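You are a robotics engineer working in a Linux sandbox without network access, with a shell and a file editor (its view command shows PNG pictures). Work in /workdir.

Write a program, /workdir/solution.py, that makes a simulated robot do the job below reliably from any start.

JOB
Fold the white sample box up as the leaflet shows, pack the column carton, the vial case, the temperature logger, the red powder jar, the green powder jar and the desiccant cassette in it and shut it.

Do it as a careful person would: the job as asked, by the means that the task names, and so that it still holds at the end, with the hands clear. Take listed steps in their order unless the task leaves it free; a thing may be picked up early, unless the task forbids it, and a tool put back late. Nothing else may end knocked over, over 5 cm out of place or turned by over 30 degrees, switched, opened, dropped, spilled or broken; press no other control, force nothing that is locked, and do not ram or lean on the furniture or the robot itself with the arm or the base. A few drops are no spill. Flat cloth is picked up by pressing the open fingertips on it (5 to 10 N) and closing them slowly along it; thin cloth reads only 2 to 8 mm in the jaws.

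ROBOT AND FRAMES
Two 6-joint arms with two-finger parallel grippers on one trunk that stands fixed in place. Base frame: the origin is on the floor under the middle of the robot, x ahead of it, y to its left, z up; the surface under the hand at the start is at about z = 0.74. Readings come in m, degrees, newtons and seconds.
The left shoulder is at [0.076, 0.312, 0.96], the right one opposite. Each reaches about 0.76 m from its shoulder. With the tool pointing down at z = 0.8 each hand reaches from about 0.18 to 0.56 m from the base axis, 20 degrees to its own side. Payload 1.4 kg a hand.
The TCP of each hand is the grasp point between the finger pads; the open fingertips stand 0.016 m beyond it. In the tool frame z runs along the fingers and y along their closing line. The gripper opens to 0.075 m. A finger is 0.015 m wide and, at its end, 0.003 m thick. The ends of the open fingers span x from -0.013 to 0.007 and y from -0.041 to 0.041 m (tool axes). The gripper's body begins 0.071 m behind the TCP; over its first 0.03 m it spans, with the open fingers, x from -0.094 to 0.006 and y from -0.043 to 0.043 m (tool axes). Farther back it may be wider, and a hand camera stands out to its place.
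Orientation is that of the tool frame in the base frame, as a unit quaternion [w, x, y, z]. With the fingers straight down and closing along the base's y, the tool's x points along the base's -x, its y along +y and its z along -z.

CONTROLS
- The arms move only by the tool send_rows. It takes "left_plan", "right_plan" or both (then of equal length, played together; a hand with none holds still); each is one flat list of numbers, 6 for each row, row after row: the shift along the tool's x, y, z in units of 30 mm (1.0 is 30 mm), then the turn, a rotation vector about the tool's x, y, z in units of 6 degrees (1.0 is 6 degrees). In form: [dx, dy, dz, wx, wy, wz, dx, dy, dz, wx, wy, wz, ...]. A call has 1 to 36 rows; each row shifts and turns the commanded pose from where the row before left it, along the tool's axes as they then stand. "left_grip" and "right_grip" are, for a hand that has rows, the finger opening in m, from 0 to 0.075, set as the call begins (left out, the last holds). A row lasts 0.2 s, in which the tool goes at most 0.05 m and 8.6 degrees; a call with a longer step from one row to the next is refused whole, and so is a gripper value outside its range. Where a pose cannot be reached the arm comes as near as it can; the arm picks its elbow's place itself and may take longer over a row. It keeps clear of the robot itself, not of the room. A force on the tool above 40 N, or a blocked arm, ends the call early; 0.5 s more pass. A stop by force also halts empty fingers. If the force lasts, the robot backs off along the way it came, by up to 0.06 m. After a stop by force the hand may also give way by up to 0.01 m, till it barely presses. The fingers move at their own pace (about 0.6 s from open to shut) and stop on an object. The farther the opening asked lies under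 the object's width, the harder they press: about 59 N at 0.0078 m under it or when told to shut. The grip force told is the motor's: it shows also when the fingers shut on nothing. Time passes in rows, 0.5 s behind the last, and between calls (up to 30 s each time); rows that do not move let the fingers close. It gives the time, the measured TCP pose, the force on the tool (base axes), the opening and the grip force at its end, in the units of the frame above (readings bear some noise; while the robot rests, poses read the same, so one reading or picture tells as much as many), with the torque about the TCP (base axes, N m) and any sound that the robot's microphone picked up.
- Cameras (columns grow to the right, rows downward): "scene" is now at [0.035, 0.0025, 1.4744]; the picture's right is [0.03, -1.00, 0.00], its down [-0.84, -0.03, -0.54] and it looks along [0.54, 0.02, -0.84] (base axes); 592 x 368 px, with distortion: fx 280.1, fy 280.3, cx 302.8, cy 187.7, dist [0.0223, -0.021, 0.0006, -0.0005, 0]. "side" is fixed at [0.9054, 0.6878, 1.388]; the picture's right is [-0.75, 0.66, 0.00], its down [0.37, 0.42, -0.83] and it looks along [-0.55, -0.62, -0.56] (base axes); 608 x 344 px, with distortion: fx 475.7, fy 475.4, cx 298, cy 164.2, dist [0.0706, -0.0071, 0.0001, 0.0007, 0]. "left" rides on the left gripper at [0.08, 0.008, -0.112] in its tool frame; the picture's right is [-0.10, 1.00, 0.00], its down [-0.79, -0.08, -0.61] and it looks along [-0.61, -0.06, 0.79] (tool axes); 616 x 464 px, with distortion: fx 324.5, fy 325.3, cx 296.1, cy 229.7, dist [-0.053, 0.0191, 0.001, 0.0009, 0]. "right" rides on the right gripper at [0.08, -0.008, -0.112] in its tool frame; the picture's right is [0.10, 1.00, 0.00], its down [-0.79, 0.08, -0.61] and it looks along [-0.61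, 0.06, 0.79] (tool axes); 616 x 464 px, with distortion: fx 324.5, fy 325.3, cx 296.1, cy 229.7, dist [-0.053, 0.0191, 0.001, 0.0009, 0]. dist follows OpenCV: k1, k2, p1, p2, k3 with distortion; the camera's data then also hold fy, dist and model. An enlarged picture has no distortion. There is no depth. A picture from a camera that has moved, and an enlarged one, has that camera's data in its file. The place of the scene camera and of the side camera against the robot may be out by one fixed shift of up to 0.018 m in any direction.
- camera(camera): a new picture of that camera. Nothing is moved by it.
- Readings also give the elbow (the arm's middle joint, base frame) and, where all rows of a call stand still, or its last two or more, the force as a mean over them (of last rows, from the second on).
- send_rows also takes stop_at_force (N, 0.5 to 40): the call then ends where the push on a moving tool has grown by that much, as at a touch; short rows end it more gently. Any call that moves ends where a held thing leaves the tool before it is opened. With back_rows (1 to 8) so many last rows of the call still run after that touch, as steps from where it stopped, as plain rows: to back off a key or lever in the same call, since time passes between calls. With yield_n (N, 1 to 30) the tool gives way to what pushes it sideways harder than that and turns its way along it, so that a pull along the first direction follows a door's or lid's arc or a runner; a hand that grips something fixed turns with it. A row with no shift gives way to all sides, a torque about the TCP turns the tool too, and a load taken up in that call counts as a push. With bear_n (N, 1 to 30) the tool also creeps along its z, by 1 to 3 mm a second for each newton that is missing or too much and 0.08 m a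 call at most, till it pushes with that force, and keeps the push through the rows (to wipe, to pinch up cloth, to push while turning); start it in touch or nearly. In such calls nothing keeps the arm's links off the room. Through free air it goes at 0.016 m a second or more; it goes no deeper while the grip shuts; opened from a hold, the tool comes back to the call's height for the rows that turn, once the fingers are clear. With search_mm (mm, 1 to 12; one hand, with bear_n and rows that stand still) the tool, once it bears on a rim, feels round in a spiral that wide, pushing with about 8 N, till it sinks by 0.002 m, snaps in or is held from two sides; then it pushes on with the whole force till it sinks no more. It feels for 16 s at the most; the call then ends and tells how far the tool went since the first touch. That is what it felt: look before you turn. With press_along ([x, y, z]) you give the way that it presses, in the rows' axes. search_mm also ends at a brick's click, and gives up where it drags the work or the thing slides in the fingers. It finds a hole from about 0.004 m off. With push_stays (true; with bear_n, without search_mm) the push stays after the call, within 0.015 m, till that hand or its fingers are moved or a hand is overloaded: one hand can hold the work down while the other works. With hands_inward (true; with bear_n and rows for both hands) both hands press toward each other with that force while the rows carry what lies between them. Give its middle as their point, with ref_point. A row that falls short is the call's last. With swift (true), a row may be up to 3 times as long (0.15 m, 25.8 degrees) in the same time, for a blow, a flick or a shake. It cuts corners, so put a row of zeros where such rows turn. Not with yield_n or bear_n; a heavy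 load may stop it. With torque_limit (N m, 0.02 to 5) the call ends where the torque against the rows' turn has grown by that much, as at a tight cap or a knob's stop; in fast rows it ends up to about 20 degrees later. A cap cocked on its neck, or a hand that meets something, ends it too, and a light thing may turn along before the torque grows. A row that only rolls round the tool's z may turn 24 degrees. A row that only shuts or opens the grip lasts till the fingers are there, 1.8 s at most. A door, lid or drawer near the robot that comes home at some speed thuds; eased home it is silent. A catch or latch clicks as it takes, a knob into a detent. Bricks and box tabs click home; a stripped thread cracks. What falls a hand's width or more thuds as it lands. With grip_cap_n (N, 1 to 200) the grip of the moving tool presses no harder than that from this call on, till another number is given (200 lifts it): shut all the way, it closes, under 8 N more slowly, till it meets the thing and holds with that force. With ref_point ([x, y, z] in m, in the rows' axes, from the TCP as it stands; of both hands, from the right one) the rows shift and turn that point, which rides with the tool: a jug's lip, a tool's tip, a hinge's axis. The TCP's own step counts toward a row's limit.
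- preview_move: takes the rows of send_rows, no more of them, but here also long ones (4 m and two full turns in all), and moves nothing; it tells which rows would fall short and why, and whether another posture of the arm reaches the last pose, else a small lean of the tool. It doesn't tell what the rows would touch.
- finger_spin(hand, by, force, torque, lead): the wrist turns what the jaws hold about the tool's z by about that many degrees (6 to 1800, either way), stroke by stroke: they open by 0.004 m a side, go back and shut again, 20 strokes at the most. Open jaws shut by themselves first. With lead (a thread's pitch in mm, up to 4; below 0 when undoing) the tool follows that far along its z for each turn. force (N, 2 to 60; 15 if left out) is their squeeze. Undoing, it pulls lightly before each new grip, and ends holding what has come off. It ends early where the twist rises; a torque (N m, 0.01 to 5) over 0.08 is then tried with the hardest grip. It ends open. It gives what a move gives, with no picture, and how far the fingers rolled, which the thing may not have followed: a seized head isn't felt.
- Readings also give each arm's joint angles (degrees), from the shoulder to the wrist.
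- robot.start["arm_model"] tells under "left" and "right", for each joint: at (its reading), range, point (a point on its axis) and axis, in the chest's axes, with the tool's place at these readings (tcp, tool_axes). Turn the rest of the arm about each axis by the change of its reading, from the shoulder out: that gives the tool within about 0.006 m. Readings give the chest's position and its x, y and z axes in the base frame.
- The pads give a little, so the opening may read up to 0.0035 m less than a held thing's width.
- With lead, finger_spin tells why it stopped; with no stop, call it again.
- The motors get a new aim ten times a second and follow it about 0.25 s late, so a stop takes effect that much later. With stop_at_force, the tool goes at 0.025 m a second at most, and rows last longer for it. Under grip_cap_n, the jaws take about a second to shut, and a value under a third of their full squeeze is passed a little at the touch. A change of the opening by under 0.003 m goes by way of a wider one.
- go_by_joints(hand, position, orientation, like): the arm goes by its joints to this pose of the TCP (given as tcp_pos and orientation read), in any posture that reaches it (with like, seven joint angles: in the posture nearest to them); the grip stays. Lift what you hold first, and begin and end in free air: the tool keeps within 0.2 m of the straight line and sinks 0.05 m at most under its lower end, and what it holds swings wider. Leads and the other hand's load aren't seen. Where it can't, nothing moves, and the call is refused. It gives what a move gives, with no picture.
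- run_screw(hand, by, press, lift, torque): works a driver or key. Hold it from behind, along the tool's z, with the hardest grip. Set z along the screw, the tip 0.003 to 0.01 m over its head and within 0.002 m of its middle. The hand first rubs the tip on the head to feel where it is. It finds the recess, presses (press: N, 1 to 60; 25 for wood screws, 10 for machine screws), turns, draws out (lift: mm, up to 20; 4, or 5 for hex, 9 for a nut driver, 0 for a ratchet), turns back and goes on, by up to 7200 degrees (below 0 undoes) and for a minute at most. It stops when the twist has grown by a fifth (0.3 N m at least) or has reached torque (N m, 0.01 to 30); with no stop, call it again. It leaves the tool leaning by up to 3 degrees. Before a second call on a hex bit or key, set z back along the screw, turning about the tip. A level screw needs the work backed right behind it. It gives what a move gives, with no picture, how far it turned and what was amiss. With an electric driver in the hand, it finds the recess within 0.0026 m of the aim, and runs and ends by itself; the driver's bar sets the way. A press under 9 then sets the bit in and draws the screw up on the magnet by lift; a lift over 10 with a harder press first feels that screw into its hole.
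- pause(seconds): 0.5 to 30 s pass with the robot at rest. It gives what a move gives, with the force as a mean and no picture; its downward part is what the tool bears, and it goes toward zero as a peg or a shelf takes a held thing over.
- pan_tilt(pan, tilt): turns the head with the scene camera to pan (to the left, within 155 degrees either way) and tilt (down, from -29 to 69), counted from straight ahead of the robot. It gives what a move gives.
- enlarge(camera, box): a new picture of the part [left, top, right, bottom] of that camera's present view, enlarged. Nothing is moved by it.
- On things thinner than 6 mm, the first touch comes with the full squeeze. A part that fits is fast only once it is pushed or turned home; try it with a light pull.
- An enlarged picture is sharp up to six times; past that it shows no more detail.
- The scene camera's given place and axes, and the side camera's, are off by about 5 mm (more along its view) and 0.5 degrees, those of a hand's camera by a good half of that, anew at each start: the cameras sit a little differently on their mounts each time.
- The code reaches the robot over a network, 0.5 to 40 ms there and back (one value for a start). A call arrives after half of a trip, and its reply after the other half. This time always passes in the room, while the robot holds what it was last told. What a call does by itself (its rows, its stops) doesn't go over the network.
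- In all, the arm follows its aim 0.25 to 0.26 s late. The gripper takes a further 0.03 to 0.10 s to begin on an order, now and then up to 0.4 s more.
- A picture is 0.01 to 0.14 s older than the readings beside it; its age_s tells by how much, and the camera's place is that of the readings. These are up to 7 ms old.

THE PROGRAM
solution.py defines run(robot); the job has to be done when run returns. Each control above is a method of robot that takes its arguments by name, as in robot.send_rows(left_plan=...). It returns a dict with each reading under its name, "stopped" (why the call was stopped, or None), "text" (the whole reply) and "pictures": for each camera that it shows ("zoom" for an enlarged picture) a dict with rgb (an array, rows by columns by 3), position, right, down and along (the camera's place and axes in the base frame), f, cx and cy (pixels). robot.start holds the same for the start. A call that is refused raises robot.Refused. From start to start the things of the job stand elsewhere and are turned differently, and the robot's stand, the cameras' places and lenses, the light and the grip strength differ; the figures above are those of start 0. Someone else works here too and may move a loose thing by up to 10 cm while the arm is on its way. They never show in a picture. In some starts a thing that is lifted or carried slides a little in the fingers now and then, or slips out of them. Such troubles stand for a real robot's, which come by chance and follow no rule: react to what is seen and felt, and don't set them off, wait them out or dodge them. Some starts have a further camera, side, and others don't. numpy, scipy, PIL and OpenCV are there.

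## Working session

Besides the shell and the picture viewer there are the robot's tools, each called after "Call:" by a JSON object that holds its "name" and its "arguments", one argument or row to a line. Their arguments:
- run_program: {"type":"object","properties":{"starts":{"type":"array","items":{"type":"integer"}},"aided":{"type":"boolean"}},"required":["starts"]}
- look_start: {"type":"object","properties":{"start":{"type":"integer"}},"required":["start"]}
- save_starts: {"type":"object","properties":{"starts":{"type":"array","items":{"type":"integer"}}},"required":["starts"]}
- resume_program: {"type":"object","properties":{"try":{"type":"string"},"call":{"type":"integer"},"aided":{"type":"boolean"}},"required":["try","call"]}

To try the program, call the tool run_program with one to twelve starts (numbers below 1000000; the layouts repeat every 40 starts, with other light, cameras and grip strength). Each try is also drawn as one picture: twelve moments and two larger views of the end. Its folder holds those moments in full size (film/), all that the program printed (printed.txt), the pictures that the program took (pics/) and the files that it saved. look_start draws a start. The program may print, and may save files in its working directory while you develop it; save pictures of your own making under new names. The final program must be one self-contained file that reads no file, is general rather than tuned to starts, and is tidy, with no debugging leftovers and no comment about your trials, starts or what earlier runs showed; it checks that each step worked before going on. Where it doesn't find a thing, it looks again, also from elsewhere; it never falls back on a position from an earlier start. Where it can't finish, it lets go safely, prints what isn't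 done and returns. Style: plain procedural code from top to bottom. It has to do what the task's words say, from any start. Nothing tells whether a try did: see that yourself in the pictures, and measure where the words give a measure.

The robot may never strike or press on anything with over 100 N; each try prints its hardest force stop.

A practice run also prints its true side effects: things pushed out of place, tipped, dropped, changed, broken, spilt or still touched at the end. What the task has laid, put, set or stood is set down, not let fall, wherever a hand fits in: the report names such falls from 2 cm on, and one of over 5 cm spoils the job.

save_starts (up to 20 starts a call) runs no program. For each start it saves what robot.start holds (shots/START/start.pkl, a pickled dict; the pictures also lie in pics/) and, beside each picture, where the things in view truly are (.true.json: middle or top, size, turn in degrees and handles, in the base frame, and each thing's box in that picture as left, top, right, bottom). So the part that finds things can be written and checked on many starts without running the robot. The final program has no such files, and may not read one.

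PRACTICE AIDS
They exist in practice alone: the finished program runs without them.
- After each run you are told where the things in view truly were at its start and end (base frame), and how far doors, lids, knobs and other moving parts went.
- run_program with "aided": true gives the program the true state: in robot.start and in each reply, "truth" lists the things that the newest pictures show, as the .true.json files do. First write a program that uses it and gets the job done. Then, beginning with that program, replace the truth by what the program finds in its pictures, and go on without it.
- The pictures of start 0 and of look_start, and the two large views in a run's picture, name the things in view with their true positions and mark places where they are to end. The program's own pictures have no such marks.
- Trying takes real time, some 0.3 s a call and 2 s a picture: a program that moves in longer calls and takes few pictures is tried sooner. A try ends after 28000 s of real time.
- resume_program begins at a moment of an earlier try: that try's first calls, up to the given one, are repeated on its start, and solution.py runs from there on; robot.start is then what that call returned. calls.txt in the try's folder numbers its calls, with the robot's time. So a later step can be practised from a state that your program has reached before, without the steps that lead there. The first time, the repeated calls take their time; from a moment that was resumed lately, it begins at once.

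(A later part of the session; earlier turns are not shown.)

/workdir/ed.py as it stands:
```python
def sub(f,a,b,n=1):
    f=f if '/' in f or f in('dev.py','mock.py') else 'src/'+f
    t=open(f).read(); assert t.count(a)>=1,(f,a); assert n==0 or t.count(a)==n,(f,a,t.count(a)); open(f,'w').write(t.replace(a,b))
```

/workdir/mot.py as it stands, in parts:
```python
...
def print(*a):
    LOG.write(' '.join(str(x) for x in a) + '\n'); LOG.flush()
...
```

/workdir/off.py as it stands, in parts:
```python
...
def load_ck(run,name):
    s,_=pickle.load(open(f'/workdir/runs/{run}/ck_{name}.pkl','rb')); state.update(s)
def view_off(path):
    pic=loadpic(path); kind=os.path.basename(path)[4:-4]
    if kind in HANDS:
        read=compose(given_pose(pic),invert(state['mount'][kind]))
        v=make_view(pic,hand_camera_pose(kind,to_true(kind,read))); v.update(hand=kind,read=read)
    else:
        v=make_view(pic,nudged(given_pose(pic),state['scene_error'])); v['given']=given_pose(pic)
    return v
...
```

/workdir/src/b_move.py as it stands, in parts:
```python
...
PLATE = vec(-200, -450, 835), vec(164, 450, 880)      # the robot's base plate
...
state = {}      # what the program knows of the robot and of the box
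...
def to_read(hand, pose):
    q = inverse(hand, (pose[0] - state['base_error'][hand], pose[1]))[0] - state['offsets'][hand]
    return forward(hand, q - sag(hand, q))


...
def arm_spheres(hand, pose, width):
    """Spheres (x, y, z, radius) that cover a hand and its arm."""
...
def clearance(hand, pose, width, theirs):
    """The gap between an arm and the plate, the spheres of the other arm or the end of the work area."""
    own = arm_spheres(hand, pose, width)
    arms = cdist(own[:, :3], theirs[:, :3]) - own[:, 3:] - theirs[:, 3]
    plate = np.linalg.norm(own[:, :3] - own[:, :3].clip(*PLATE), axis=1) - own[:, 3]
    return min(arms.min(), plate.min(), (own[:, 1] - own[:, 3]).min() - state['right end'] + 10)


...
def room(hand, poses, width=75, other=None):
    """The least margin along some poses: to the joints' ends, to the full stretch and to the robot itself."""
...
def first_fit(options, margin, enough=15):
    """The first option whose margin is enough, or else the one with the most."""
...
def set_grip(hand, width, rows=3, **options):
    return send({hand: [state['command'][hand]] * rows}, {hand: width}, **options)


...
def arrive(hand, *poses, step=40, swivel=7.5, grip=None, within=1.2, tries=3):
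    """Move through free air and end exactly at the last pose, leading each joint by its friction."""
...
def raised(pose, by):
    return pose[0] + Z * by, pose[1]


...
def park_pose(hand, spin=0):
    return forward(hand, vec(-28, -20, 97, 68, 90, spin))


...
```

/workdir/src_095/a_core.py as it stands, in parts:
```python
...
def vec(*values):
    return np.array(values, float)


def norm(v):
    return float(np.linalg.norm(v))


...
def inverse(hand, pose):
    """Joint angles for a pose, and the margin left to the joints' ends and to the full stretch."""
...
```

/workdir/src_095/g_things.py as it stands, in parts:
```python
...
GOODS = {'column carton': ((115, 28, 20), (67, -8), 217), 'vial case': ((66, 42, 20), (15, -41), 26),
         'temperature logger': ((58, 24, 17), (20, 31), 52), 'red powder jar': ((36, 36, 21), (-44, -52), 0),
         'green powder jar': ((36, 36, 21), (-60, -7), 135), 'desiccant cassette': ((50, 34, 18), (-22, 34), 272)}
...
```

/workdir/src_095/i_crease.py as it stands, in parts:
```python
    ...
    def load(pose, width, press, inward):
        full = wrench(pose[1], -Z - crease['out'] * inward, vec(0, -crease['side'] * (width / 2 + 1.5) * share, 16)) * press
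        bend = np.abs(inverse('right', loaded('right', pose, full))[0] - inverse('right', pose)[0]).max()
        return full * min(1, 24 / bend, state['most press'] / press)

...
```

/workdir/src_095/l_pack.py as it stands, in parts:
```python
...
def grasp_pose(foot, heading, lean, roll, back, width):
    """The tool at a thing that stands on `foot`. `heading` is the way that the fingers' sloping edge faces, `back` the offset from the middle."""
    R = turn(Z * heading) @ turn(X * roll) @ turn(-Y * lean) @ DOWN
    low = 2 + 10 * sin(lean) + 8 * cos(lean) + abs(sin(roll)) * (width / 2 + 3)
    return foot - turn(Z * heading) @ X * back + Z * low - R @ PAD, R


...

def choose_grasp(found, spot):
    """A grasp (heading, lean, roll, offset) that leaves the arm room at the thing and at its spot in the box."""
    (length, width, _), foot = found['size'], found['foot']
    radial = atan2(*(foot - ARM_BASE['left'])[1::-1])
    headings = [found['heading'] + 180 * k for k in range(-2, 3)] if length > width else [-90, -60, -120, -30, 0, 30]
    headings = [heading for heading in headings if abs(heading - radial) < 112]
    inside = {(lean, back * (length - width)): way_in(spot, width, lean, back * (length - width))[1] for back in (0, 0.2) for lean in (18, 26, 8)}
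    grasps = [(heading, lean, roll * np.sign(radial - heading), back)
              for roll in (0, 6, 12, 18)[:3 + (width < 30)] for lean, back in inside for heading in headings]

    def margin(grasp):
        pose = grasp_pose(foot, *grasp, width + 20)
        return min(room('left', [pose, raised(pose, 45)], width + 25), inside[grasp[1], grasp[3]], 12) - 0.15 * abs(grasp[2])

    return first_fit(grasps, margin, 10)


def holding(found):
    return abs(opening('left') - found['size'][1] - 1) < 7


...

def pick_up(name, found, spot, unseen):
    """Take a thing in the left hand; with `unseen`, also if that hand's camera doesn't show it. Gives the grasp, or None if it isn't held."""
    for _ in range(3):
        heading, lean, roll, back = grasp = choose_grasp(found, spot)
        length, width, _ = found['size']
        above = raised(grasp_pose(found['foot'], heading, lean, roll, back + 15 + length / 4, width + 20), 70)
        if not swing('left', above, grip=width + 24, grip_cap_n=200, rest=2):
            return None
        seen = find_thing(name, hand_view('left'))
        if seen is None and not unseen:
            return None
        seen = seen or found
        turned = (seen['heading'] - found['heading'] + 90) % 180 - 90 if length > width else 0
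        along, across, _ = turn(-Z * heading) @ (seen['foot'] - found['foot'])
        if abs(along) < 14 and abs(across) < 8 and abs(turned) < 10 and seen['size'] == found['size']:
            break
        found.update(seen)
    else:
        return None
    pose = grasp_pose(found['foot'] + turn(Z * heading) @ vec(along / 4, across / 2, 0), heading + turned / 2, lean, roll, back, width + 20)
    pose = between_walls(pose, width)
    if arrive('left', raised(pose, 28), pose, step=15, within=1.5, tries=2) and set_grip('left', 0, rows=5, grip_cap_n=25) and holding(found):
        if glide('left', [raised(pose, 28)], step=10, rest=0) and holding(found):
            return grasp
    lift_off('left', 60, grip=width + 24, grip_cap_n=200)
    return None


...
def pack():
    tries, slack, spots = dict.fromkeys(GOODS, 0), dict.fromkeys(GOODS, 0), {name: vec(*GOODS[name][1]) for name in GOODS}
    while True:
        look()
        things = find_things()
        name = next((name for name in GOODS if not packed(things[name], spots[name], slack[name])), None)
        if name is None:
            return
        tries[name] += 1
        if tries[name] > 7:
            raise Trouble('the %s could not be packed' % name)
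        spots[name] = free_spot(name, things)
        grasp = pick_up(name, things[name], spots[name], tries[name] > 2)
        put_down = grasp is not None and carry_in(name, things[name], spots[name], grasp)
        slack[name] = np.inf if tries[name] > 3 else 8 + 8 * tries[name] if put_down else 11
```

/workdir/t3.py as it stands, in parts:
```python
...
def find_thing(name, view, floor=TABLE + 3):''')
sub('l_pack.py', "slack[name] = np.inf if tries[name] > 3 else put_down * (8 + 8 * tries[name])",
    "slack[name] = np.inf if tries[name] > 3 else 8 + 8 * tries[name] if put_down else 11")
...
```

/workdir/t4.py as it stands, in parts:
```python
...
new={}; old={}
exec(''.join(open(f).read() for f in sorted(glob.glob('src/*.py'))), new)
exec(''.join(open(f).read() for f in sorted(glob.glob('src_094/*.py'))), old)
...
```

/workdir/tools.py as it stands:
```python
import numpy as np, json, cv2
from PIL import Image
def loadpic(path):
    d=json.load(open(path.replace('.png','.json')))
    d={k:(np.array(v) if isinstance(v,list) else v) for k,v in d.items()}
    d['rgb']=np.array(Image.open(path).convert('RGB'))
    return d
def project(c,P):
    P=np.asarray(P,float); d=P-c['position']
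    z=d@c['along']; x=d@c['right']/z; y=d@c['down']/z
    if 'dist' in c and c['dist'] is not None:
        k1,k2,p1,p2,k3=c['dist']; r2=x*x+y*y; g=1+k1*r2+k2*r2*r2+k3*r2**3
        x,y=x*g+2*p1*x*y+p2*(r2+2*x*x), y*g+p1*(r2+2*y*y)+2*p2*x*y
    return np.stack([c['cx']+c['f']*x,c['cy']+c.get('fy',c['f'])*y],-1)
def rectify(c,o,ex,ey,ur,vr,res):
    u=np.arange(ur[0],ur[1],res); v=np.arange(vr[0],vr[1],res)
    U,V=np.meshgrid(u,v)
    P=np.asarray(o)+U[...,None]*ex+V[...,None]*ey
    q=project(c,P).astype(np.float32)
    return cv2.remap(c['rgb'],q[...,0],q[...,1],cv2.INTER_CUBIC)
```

View /workdir/v/a.png

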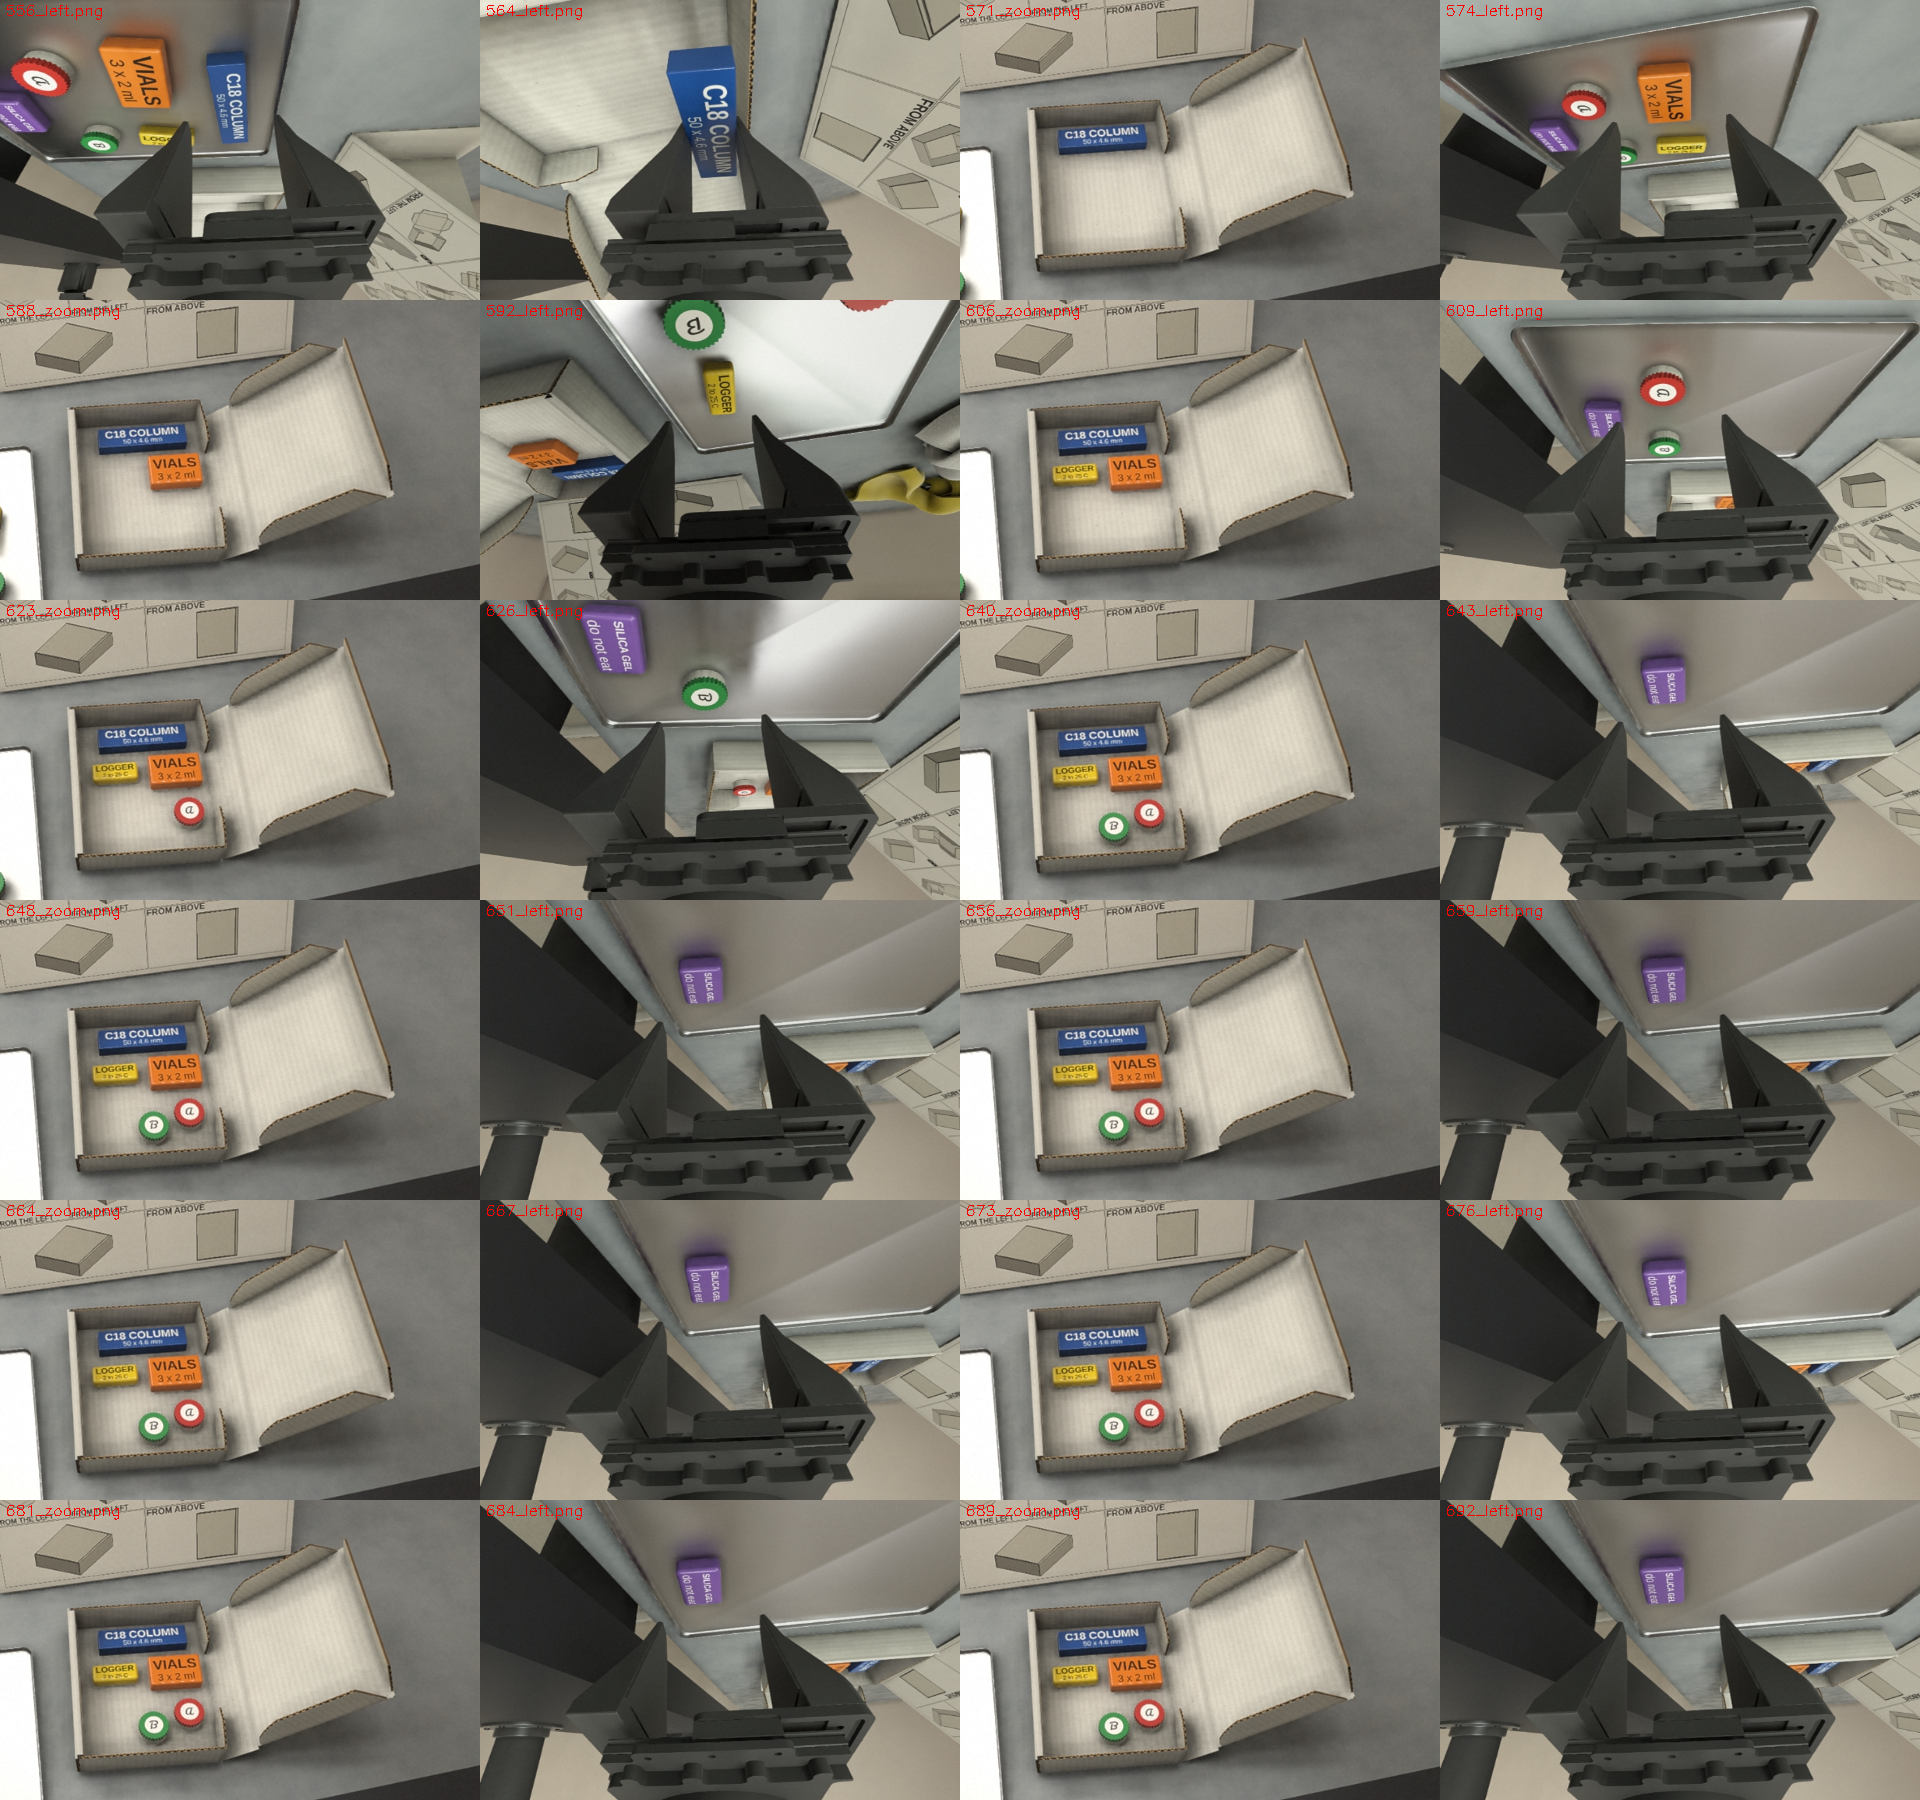

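View /workdir/v/b.png

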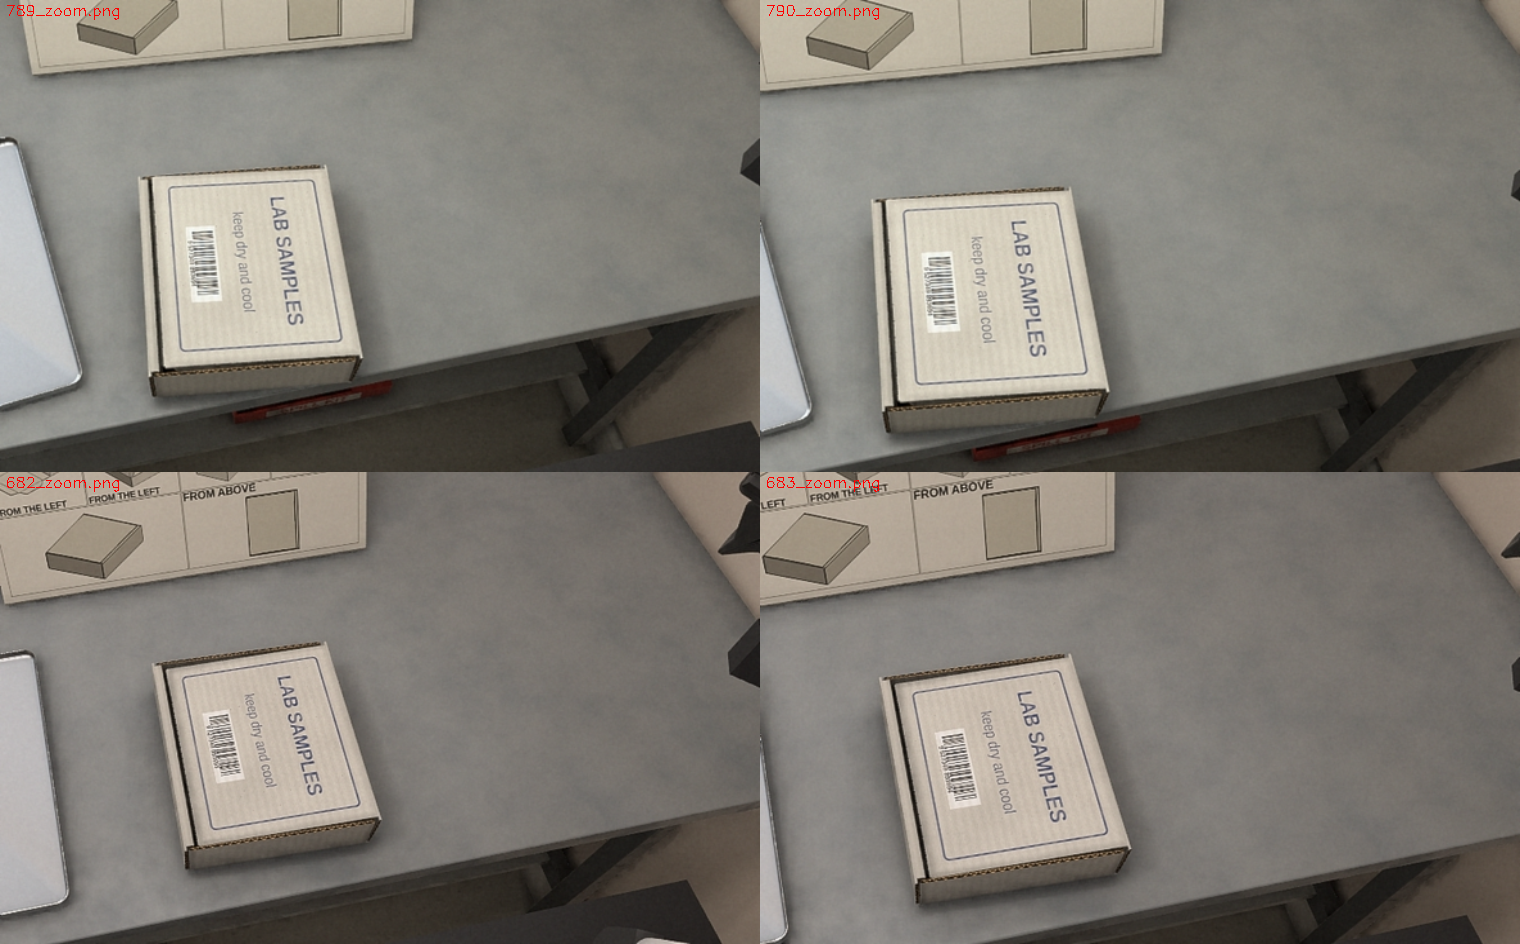

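View /workdir/runs/095_start44/film.png

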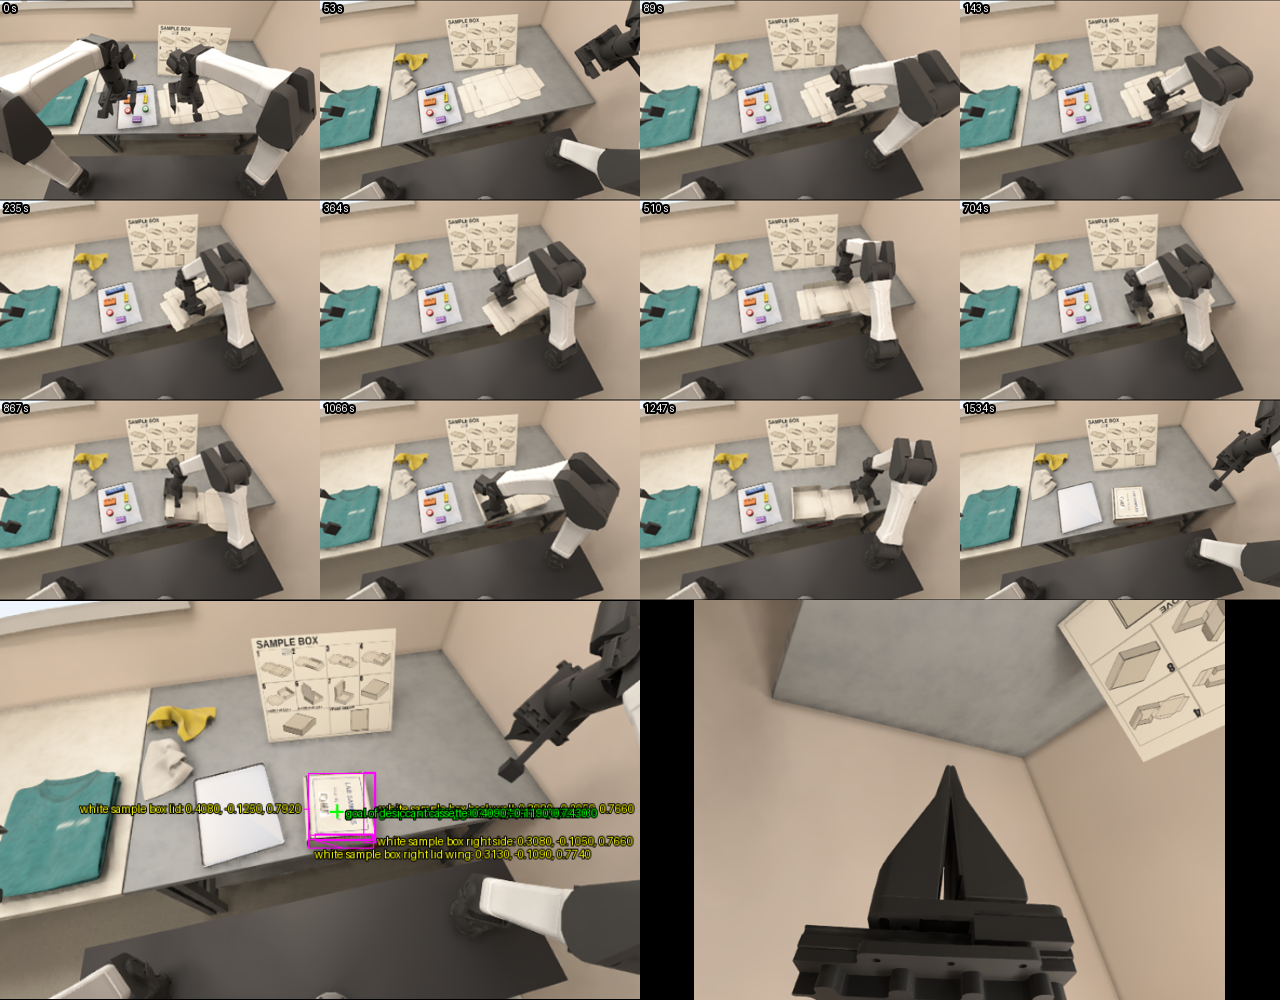

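```bash
cd /workdir && awk '$1>=585 && $1<=625' runs/095_start78/calls.txt | tr '\n' ';'; cat > t6.py <<'EOF'
from off import *
import off
def setup(run,ck,place):
    load_ck(run,ck); state['place']=vec(*place); state['reply']={'left_opening':0.046,'right_opening':0.0}
    p,R=park_pose('right'); x,y,z,w=Rotation.from_matrix(R).as_quat(); state['reply']['right_tcp_pos']=p/1000; state['reply']['right_orientation']=[w,x,y,z]
setup('094_start38','front290',(376,-141,-9))
print(state['offsets']['left'],state['base_error']['left'])
found=dict(foot=vec(225,118,743),heading=-100,size=GOODS['desiccant cassette'][0]); spot=vec(-17,33)
print(choose_grasp(found,spot))
v=view_off('runs/095_start78/pics/643_left.png'); print('read at look',v['read'][0],inverse('left',v['read'])[0])
for lean in (8,18,26):
  for back in (0,3.2):
   for roll in (0,6,12,18,24,-6):
    if back and roll: continue
    pose=grasp_pose(found['foot'],-100,lean,roll,back,54); o=''
    for P in (pose,raised(pose,45)):
        own=arm_spheres('left',P,59); plate=np.linalg.norm(own[:,:3]-own[:,:3].clip(*PLATE),axis=1)-own[:,3]
        q,f=inverse('left',P); o+=' | plate %.0f (%d) free %.0f q%s'%(plate.min(),plate.argmin(),f,q.round())
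    print(lean,back,roll,o)
EOF
python t6.py
```

```text
585 1194.6 s camera;586 1196.8 s send_rows;587 1198.1 s send_rows;588 1198.9 s go_by_joints;589 1201.8 s send_rows;590 1201.9 s enlarge;591 1202.4 s enlarge;592 1206.6 s send_rows;593 1206.7 s camera;594 1208.8 s send_rows;595 1210.2 s send_rows;596 1210.9 s go_by_joints;597 1213.9 s send_rows;598 1213.9 s enlarge;599 1214.7 s enlarge;600 1219.2 s send_rows;601 1219.2 s camera;602 1221.3 s send_rows;603 1222.7 s send_rows;604 1223.4 s go_by_joints;605 1226.4 s send_rows;606 1226.4 s enlarge;607 1227.2 s enlarge;608 1231.4 s send_rows;609 1231.4 s camera;610 1233.6 s send_rows;611 1234.9 s send_rows;612 1235.6 s go_by_joints;613 1238.6 s send_rows;614 1238.6 s enlarge;615 1239.3 s enlarge;616 1243.5 s send_rows;617 1243.5 s camera;618 1245.7 s send_rows;619 1247.0 s send_rows;620 1247.8 s go_by_joints;621 1250.8 s send_rows;622 1250.8 s enlarge;623 1251.7 s enlarge;624 1255.8 s send_rows;625 1255.8 s camera;[-0.3 -0.   0.6  5.4 -1.1  1.4] [25.9  2.3 -5.9]
(-100, 26, np.float64(0.0), 3.2)
read at look [231.6 136.1 845.8] [ 37.8 -13.2 149.4  23.5  68.9 -59.4]
8 0 0  | plate -5 (2) free 35 q[ 51.  18. 140.  17.  84. -49.] | plate 1 (2) free 38 q[ 51.   9. 137.  29.  84. -49.]
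8 0 6  | plate -15 (2) free 30 q[ 54.  14. 145.  11.  88. -47.] | plate -6 (2) free 34 q[ 54.   5. 141.  24.  88. -47.]
8 0 12  | plate -25 (2) free 26 q[ 57.  12. 149.   5.  93. -44.] | plate -12 (3) free 30 q[ 57.   1. 145.  19.  93. -44.]
8 0 18  | plate -27 (2) free 22 q[ 60.  10. 153.  -1.  98. -42.] | plate -20 (3) free 26 q[ 60.  -2. 149.  15.  98. -42.]
8 0 24  | plate -28 (8) free 18 q[ 64.   9. 157.  -7. 104. -40.] | plate -25 (3) free 22 q[ 64.  -4. 153.  10. 104. -40.]
8 0 -6  | plate 5 (2) free 40 q[ 48.  21. 135.  24.  80. -51.] | plate 6 (1) free 44 q[ 48.  13. 131.  36.  80. -51.]
8 3.2 0  | plate -5 (2) free 35 q[ 50.  18. 140.  17.  84. -49.] | plate 1 (2) free 38 q[ 50.   9. 137.  29.  84. -49.]
18 0 0  | plate -2 (2) free 29 q[ 45.  14. 146.  10.  75. -54.] | plate 2 (1) free 32 q[ 45.   4. 143.  23.  75. -54.]
18 0 6  | plate -13 (2) free 24 q[ 48.  10. 151.   3.  79. -52.] | plate -2 (1) free 28 q[ 48.  -1. 147.  18.  79. -52.]
18 0 12  | plate -23 (2) free 19 q[ 51.   7. 156.  -3.  84. -50.] | plate -9 (3) free 23 q[ 51.  -5. 152.  13.  84. -50.]
18 0 18  | plate -27 (2) free 15 q[ 54.   5. 160. -10.  89. -48.] | plate -17 (3) free 19 q[ 54.  -9. 156.   7.  89. -48.]
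18 0 24  | plate -27 (2) free 11 q[ 58.   4. 164. -17.  95. -47.] | plate -24 (3) free 15 q[ 58. -12. 160.   2.  95. -47.]
18 0 -6  | plate 9 (2) free 34 q[ 43.  17. 141.  18.  72. -56.] | plate 7 (1) free 38 q[ 43.   8. 137.  30.  72. -56.]
18 3.2 0  | plate -2 (2) free 28 q[ 44.  13. 147.  10.  75. -54.] | plate 3 (1) free 32 q[ 44.   4. 143.  23.  75. -54.]
26 0 0  | plate 1 (2) free 25 q[ 40.  12. 150.   4.  68. -57.] | plate 4 (1) free 28 q[ 40.   1. 147.  19.  68. -57.]
26 0 6  | plate -11 (2) free 19 q[ 42.   8. 156.  -3.  71. -56.] | plate -1 (1) free 23 q[ 42.  -4. 152.  13.  71. -56.]
26 0 12  | plate -21 (2) free 14 q[ 45.   5. 161. -10.  76. -54.] | plate -7 (3) free 19 q[ 45.  -9. 156.   8.  76. -54.]
26 0 18  | plate -27 (2) free 10 q[ 49.   3. 165. -18.  80. -53.] | plate -16 (3) free 14 q[ 49. -13. 161.   2.  80. -53.]
26 0 24  | plate -27 (2) free 5 q[ 52.   2. 170. -26.  85. -52.] | plate -24 (3) free 10 q[ 52. -16. 165.  -3.  85. -52.]
26 0 -6  | plate 12 (2) free 30 q[ 38.  15. 145.  13.  64. -59.] | plate 9 (1) free 34 q[ 38.   5. 141.  26.  64. -59.]
26 3.2 0  | plate 1 (2) free 24 q[ 39.  12. 151.   4.  67. -58.] | plate 4 (1) free 28 q[ 39.   1. 147.  19.  67. -58.]
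```

```bash
cd /workdir && cat > t7.py <<'EOF'
from ed import sub
sub('l_pack.py', '''def choose_grasp(found, spot):
    """A grasp (heading, lean, roll, offset) that leaves the arm room at the thing and at its spot in the box."""''',
'''def choose_grasp(found, spot, blocked):
    """A grasp (heading, lean, roll, offset) that leaves the arm room at the thing and at its spot, with a lean and roll not `blocked`."""''')
sub('l_pack.py', '''              for roll in (0, 6, 12, 18)[:3 + (width < 30)] for lean, back in inside for heading in headings]
''', '''              for roll in (0, 6, 12, 18)[:3 + (width < 30)] + (-6, -12) for lean, back in inside for heading in headings]
    parked = arm_spheres('right', park_pose('right'), 75)
''')
sub('l_pack.py', '''        return min(room('left', [pose, raised(pose, 45)], width + 25), inside[grasp[1], grasp[3]], 12) - 0.15 * abs(grasp[2])

    return first_fit(grasps, margin, 10)
''', '''        free = min(room('left', [pose, raised(pose, 45)], width + 25), clearance('left', to_read('left', pose), width + 25, parked))
        return min(free, inside[grasp[1], grasp[3]], 12) - 0.15 * abs(grasp[2]) - 20 * (grasp[1:3] in blocked)

    return first_fit(grasps, margin, 10)
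''')
sub('l_pack.py', "def pick_up(name, found, spot, unseen):", "def pick_up(name, found, spot, unseen, blocked):")
sub('l_pack.py', "grasp = choose_grasp(found, spot)", "grasp = choose_grasp(found, spot, blocked)")
sub('l_pack.py', '''    if arrive('left', raised(pose, 28), pose, step=15, within=1.5, tries=2) and set_grip('left', 0, rows=5, grip_cap_n=25) and holding(found):
''', '''    if not arrive('left', raised(pose, 28), pose, step=15, within=1.5, tries=2):
        blocked.add((lean, roll))
    elif set_grip('left', 0, rows=5, grip_cap_n=25) and holding(found):
''')
sub('l_pack.py', '''    tries, slack, spots = dict.fromkeys(GOODS, 0), dict.fromkeys(GOODS, 0), {name: vec(*GOODS[name][1]) for name in GOODS}
''', '''    tries, slack = dict.fromkeys(GOODS, 0), dict.fromkeys(GOODS, np.inf)
    spots, blocked = {name: vec(*GOODS[name][1]) for name in GOODS}, {name: set() for name in GOODS}
''')
sub('l_pack.py', "tries[name] > 2)", "tries[name] > 2, blocked[name])")
EOF
python t7.py; cat > t8.py <<'EOF'
import pickle, glob, re, numpy as np, cv2
new={}; old={}
exec(''.join(open(f).read() for f in sorted(glob.glob('src/*.py'))), new)
exec(''.join(open(f).read() for f in sorted(glob.glob('src_095/*.py'))), old)
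GO=new['GOODS']
T={36:[(434,110,-91),(367,157,-100),(360,63,-14),(296,170,0),(288,70,0),(234,124,-99)],
   42:[(437,100,-89),(369,144,-98),(366,50,-12),(297,155,0),(294,55,0),(238,107,-97)],
   32:[(628,68,-81),(554,103,-90),(563,9,-4),(481,103,0),(492,4,0),(429,48,-89)],
   39:[(424,102,-92),(358,149,-101),(350,56,-15),(287,163,0),(278,63,0),(225,118,-100)],
   40:[(602,150,-91),(535,197,-100),(528,103,-14),(463,209,0),(457,110,0),(402,163,-99)]}
for k,things in T.items():
    for name,t in zip(GO,things):
        r=[]
        for G in (old,new):
            s,_=pickle.load(open(glob.glob('runs/094_start%d/ck_s6_*'%k)[0],'rb')); st=G['state']; st.clear(); st.update(s)
            st['reply']={'left_opening':0.046,'right_opening':0.0}
            p,R=G['park_pose']('right'); x,y,z,w=G['Rotation'].from_matrix(R).as_quat(); st['reply']['right_tcp_pos']=p/1000; st['reply']['right_orientation']=[w,x,y,z]
            f=dict(foot=G['vec'](t[0],t[1],743),heading=t[2],size=GO[name][0]); a=(f,G['vec'](*GO[name][1]))+((set(),) if G is new else ())
            r.append(np.round(G['choose_grasp'](*a)))
        if (r[0]!=r[1]).any(): print(k,name,*r, 'next', np.round(G['choose_grasp'](f,a[1],{(r[1][1],r[1][2])})))
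key=lambda f:int(f.split('/')[-1].split('_')[0])
ims=[]
for run in ('095_start49','095_start68','094_start36'):
    fs=sorted(glob.glob('runs/%s/pics/*.png'%run),key=key)
    lefts=[i for i,f in enumerate(fs) if 'left' in f and key(f)>400]
    sel=[f for j,f in enumerate(fs) if j>=lefts[1] and ('left' in f or 'left' in fs[min(j+1,len(fs)-1)])][:8]
    for a in sel:
        im=cv2.resize(cv2.imread(a),(440,280)); cv2.putText(im,a[9:16]+a.split('/')[-1],(5,15),0,0.5,(0,0,255),1); ims.append(im)
cv2.imwrite('v/a.png',np.vstack([np.hstack(ims[i:i+4]) for i in range(0,len(ims),4)]))
EOF
python t8.py
```

```text
36 desiccant cassette [-99.  26.   0.   3.] [-99.  18.  -6.   0.] next [-99.  26.  -6.   0.]
39 desiccant cassette [-100.   26.    0.    3.] [-100.   18.  -12.    0.] next [-100.   26.  -12.    0.]
```

View /workdir/v/a.png

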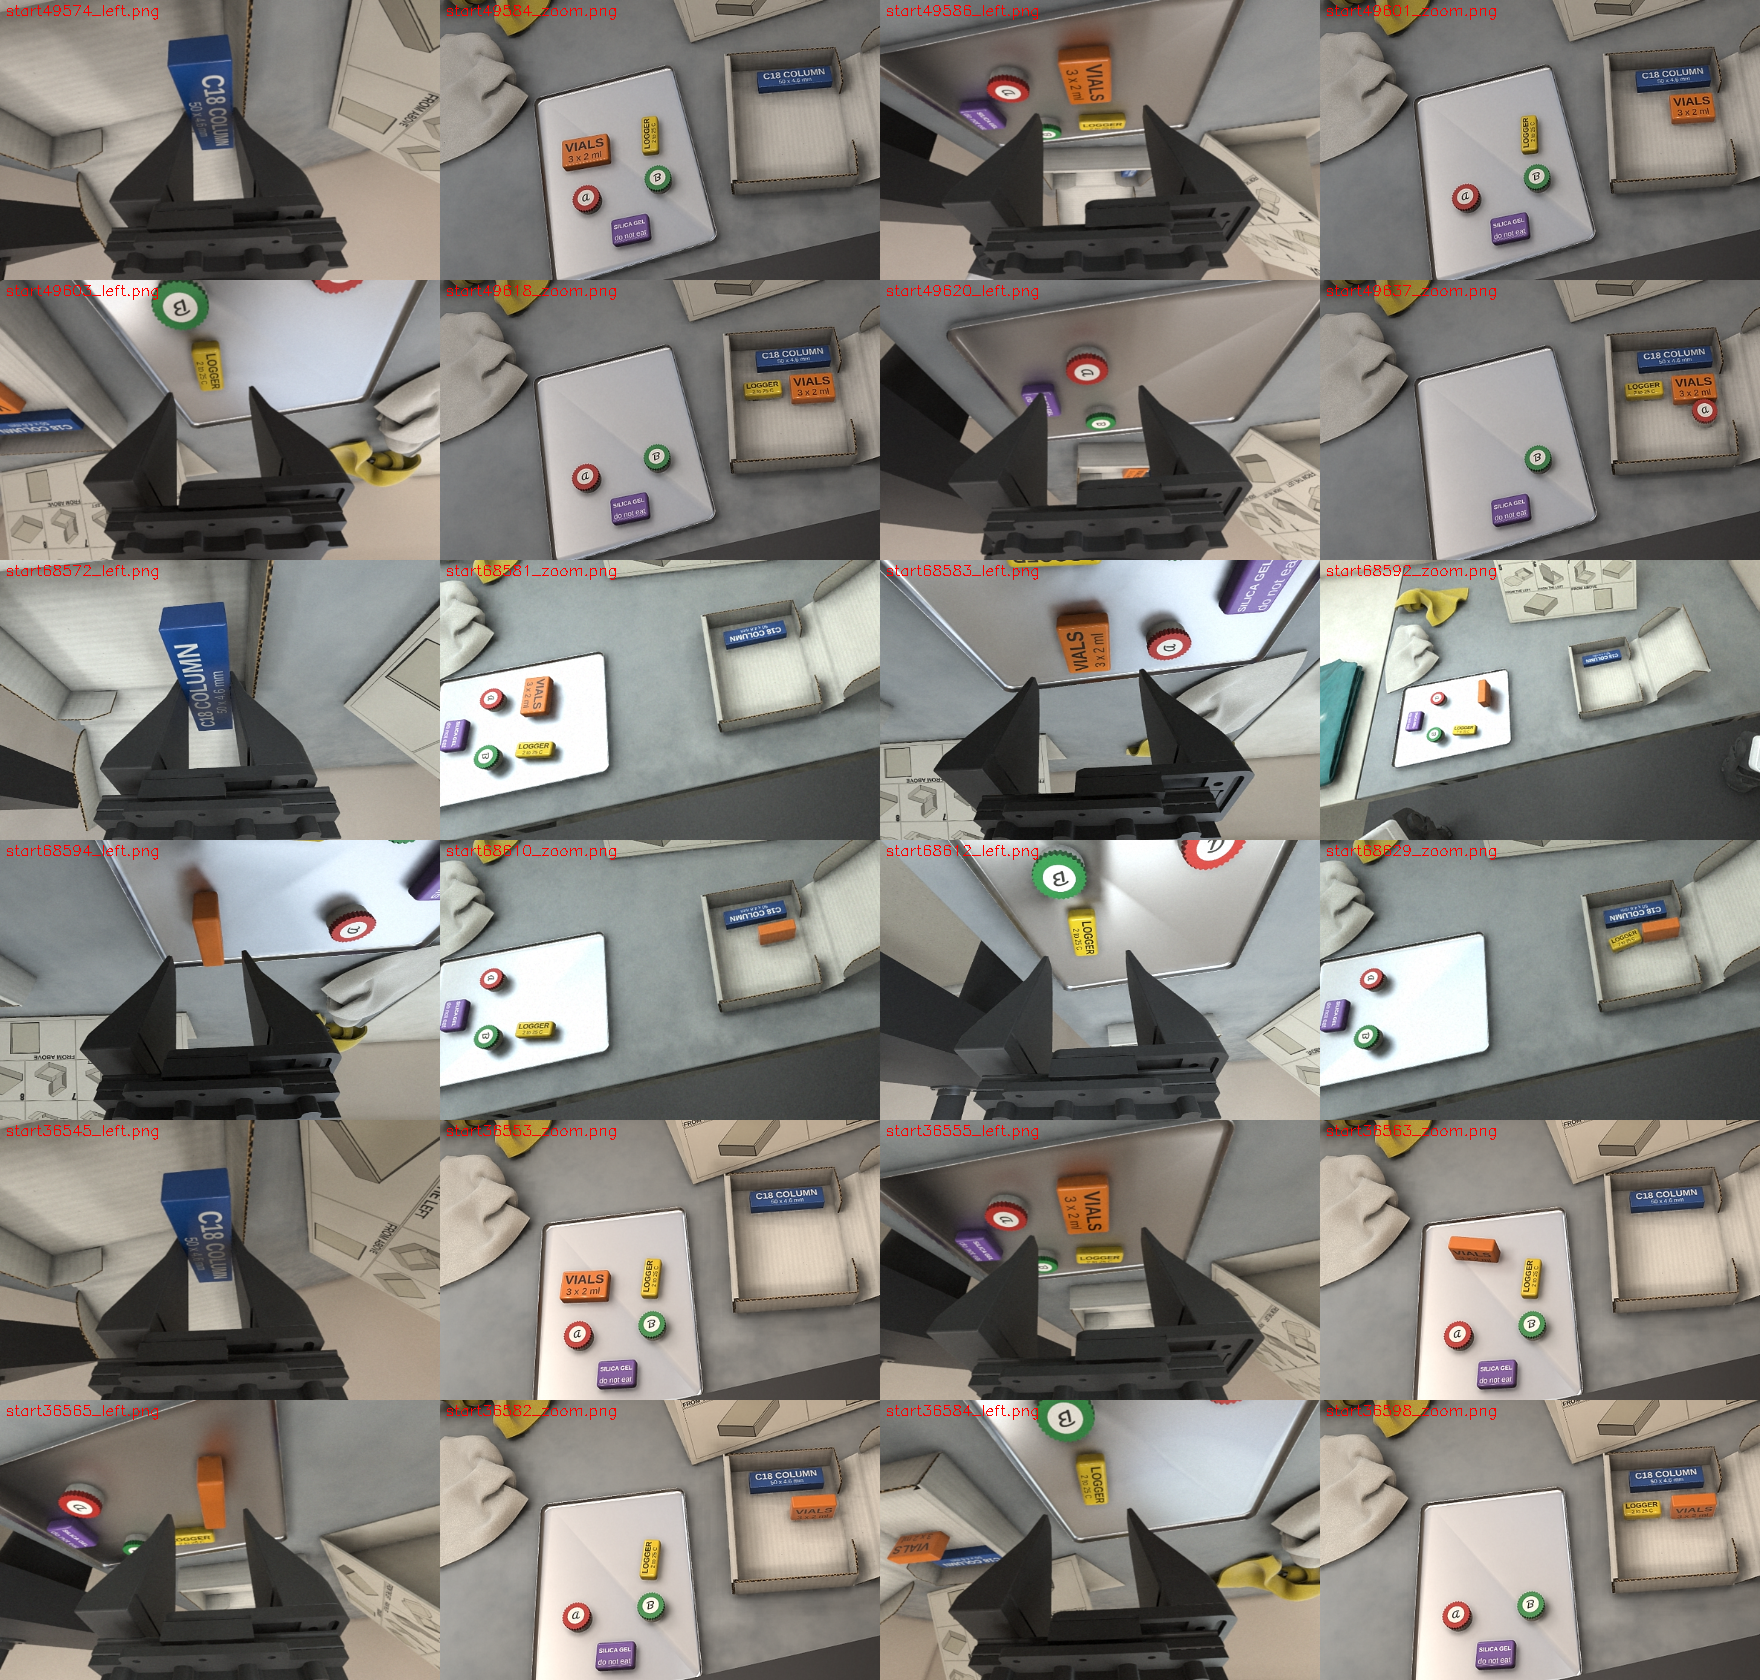

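```bash
cd /workdir && cat src/*.py > solution.py && python -m py_compile solution.py && diff final_095.py solution.py; cp solution.py final_096.py; cp -r src src_096
```

```text
1763,1764c1763,1764
< def choose_grasp(found, spot):
<     """A grasp (heading, lean, roll, offset) that leaves the arm room at the thing and at its spot in the box."""
---
> def choose_grasp(found, spot, blocked):
>     """A grasp (heading, lean, roll, offset) that leaves the arm room at the thing and at its spot, with a lean and roll not `blocked`."""
1771c1771,1772
<               for roll in (0, 6, 12, 18)[:3 + (width < 30)] for lean, back in inside for heading in headings]
---
>               for roll in (0, 6, 12, 18)[:3 + (width < 30)] + (-6, -12) for lean, back in inside for heading in headings]
>     parked = arm_spheres('right', park_pose('right'), 75)
1775c1776,1777
<         return min(room('left', [pose, raised(pose, 45)], width + 25), inside[grasp[1], grasp[3]], 12) - 0.15 * abs(grasp[2])
---
>         free = min(room('left', [pose, raised(pose, 45)], width + 25), clearance('left', to_read('left', pose), width + 25, parked))
>         return min(free, inside[grasp[1], grasp[3]], 12) - 0.15 * abs(grasp[2]) - 20 * (grasp[1:3] in blocked)
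1792c1794
< def pick_up(name, found, spot, unseen):
---
> def pick_up(name, found, spot, unseen, blocked):
1795c1797
<         heading, lean, roll, back = grasp = choose_grasp(found, spot)
---
>         heading, lean, roll, back = grasp = choose_grasp(found, spot, blocked)
1813c1815,1817
<     if arrive('left', raised(pose, 28), pose, step=15, within=1.5, tries=2) and set_grip('left', 0, rows=5, grip_cap_n=25) and holding(found):
---
>     if not arrive('left', raised(pose, 28), pose, step=15, within=1.5, tries=2):
>         blocked.add((lean, roll))
>     elif set_grip('left', 0, rows=5, grip_cap_n=25) and holding(found):
1880c1884,1885
<     tries, slack, spots = dict.fromkeys(GOODS, 0), dict.fromkeys(GOODS, 0), {name: vec(*GOODS[name][1]) for name in GOODS}
---
>     tries, slack = dict.fromkeys(GOODS, 0), dict.fromkeys(GOODS, np.inf)
>     spots, blocked = {name: vec(*GOODS[name][1]) for name in GOODS}, {name: set() for name in GOODS}
1891c1896
<         grasp = pick_up(name, things[name], spots[name], tries[name] > 2)
---
>         grasp = pick_up(name, things[name], spots[name], tries[name] > 2, blocked[name])
```

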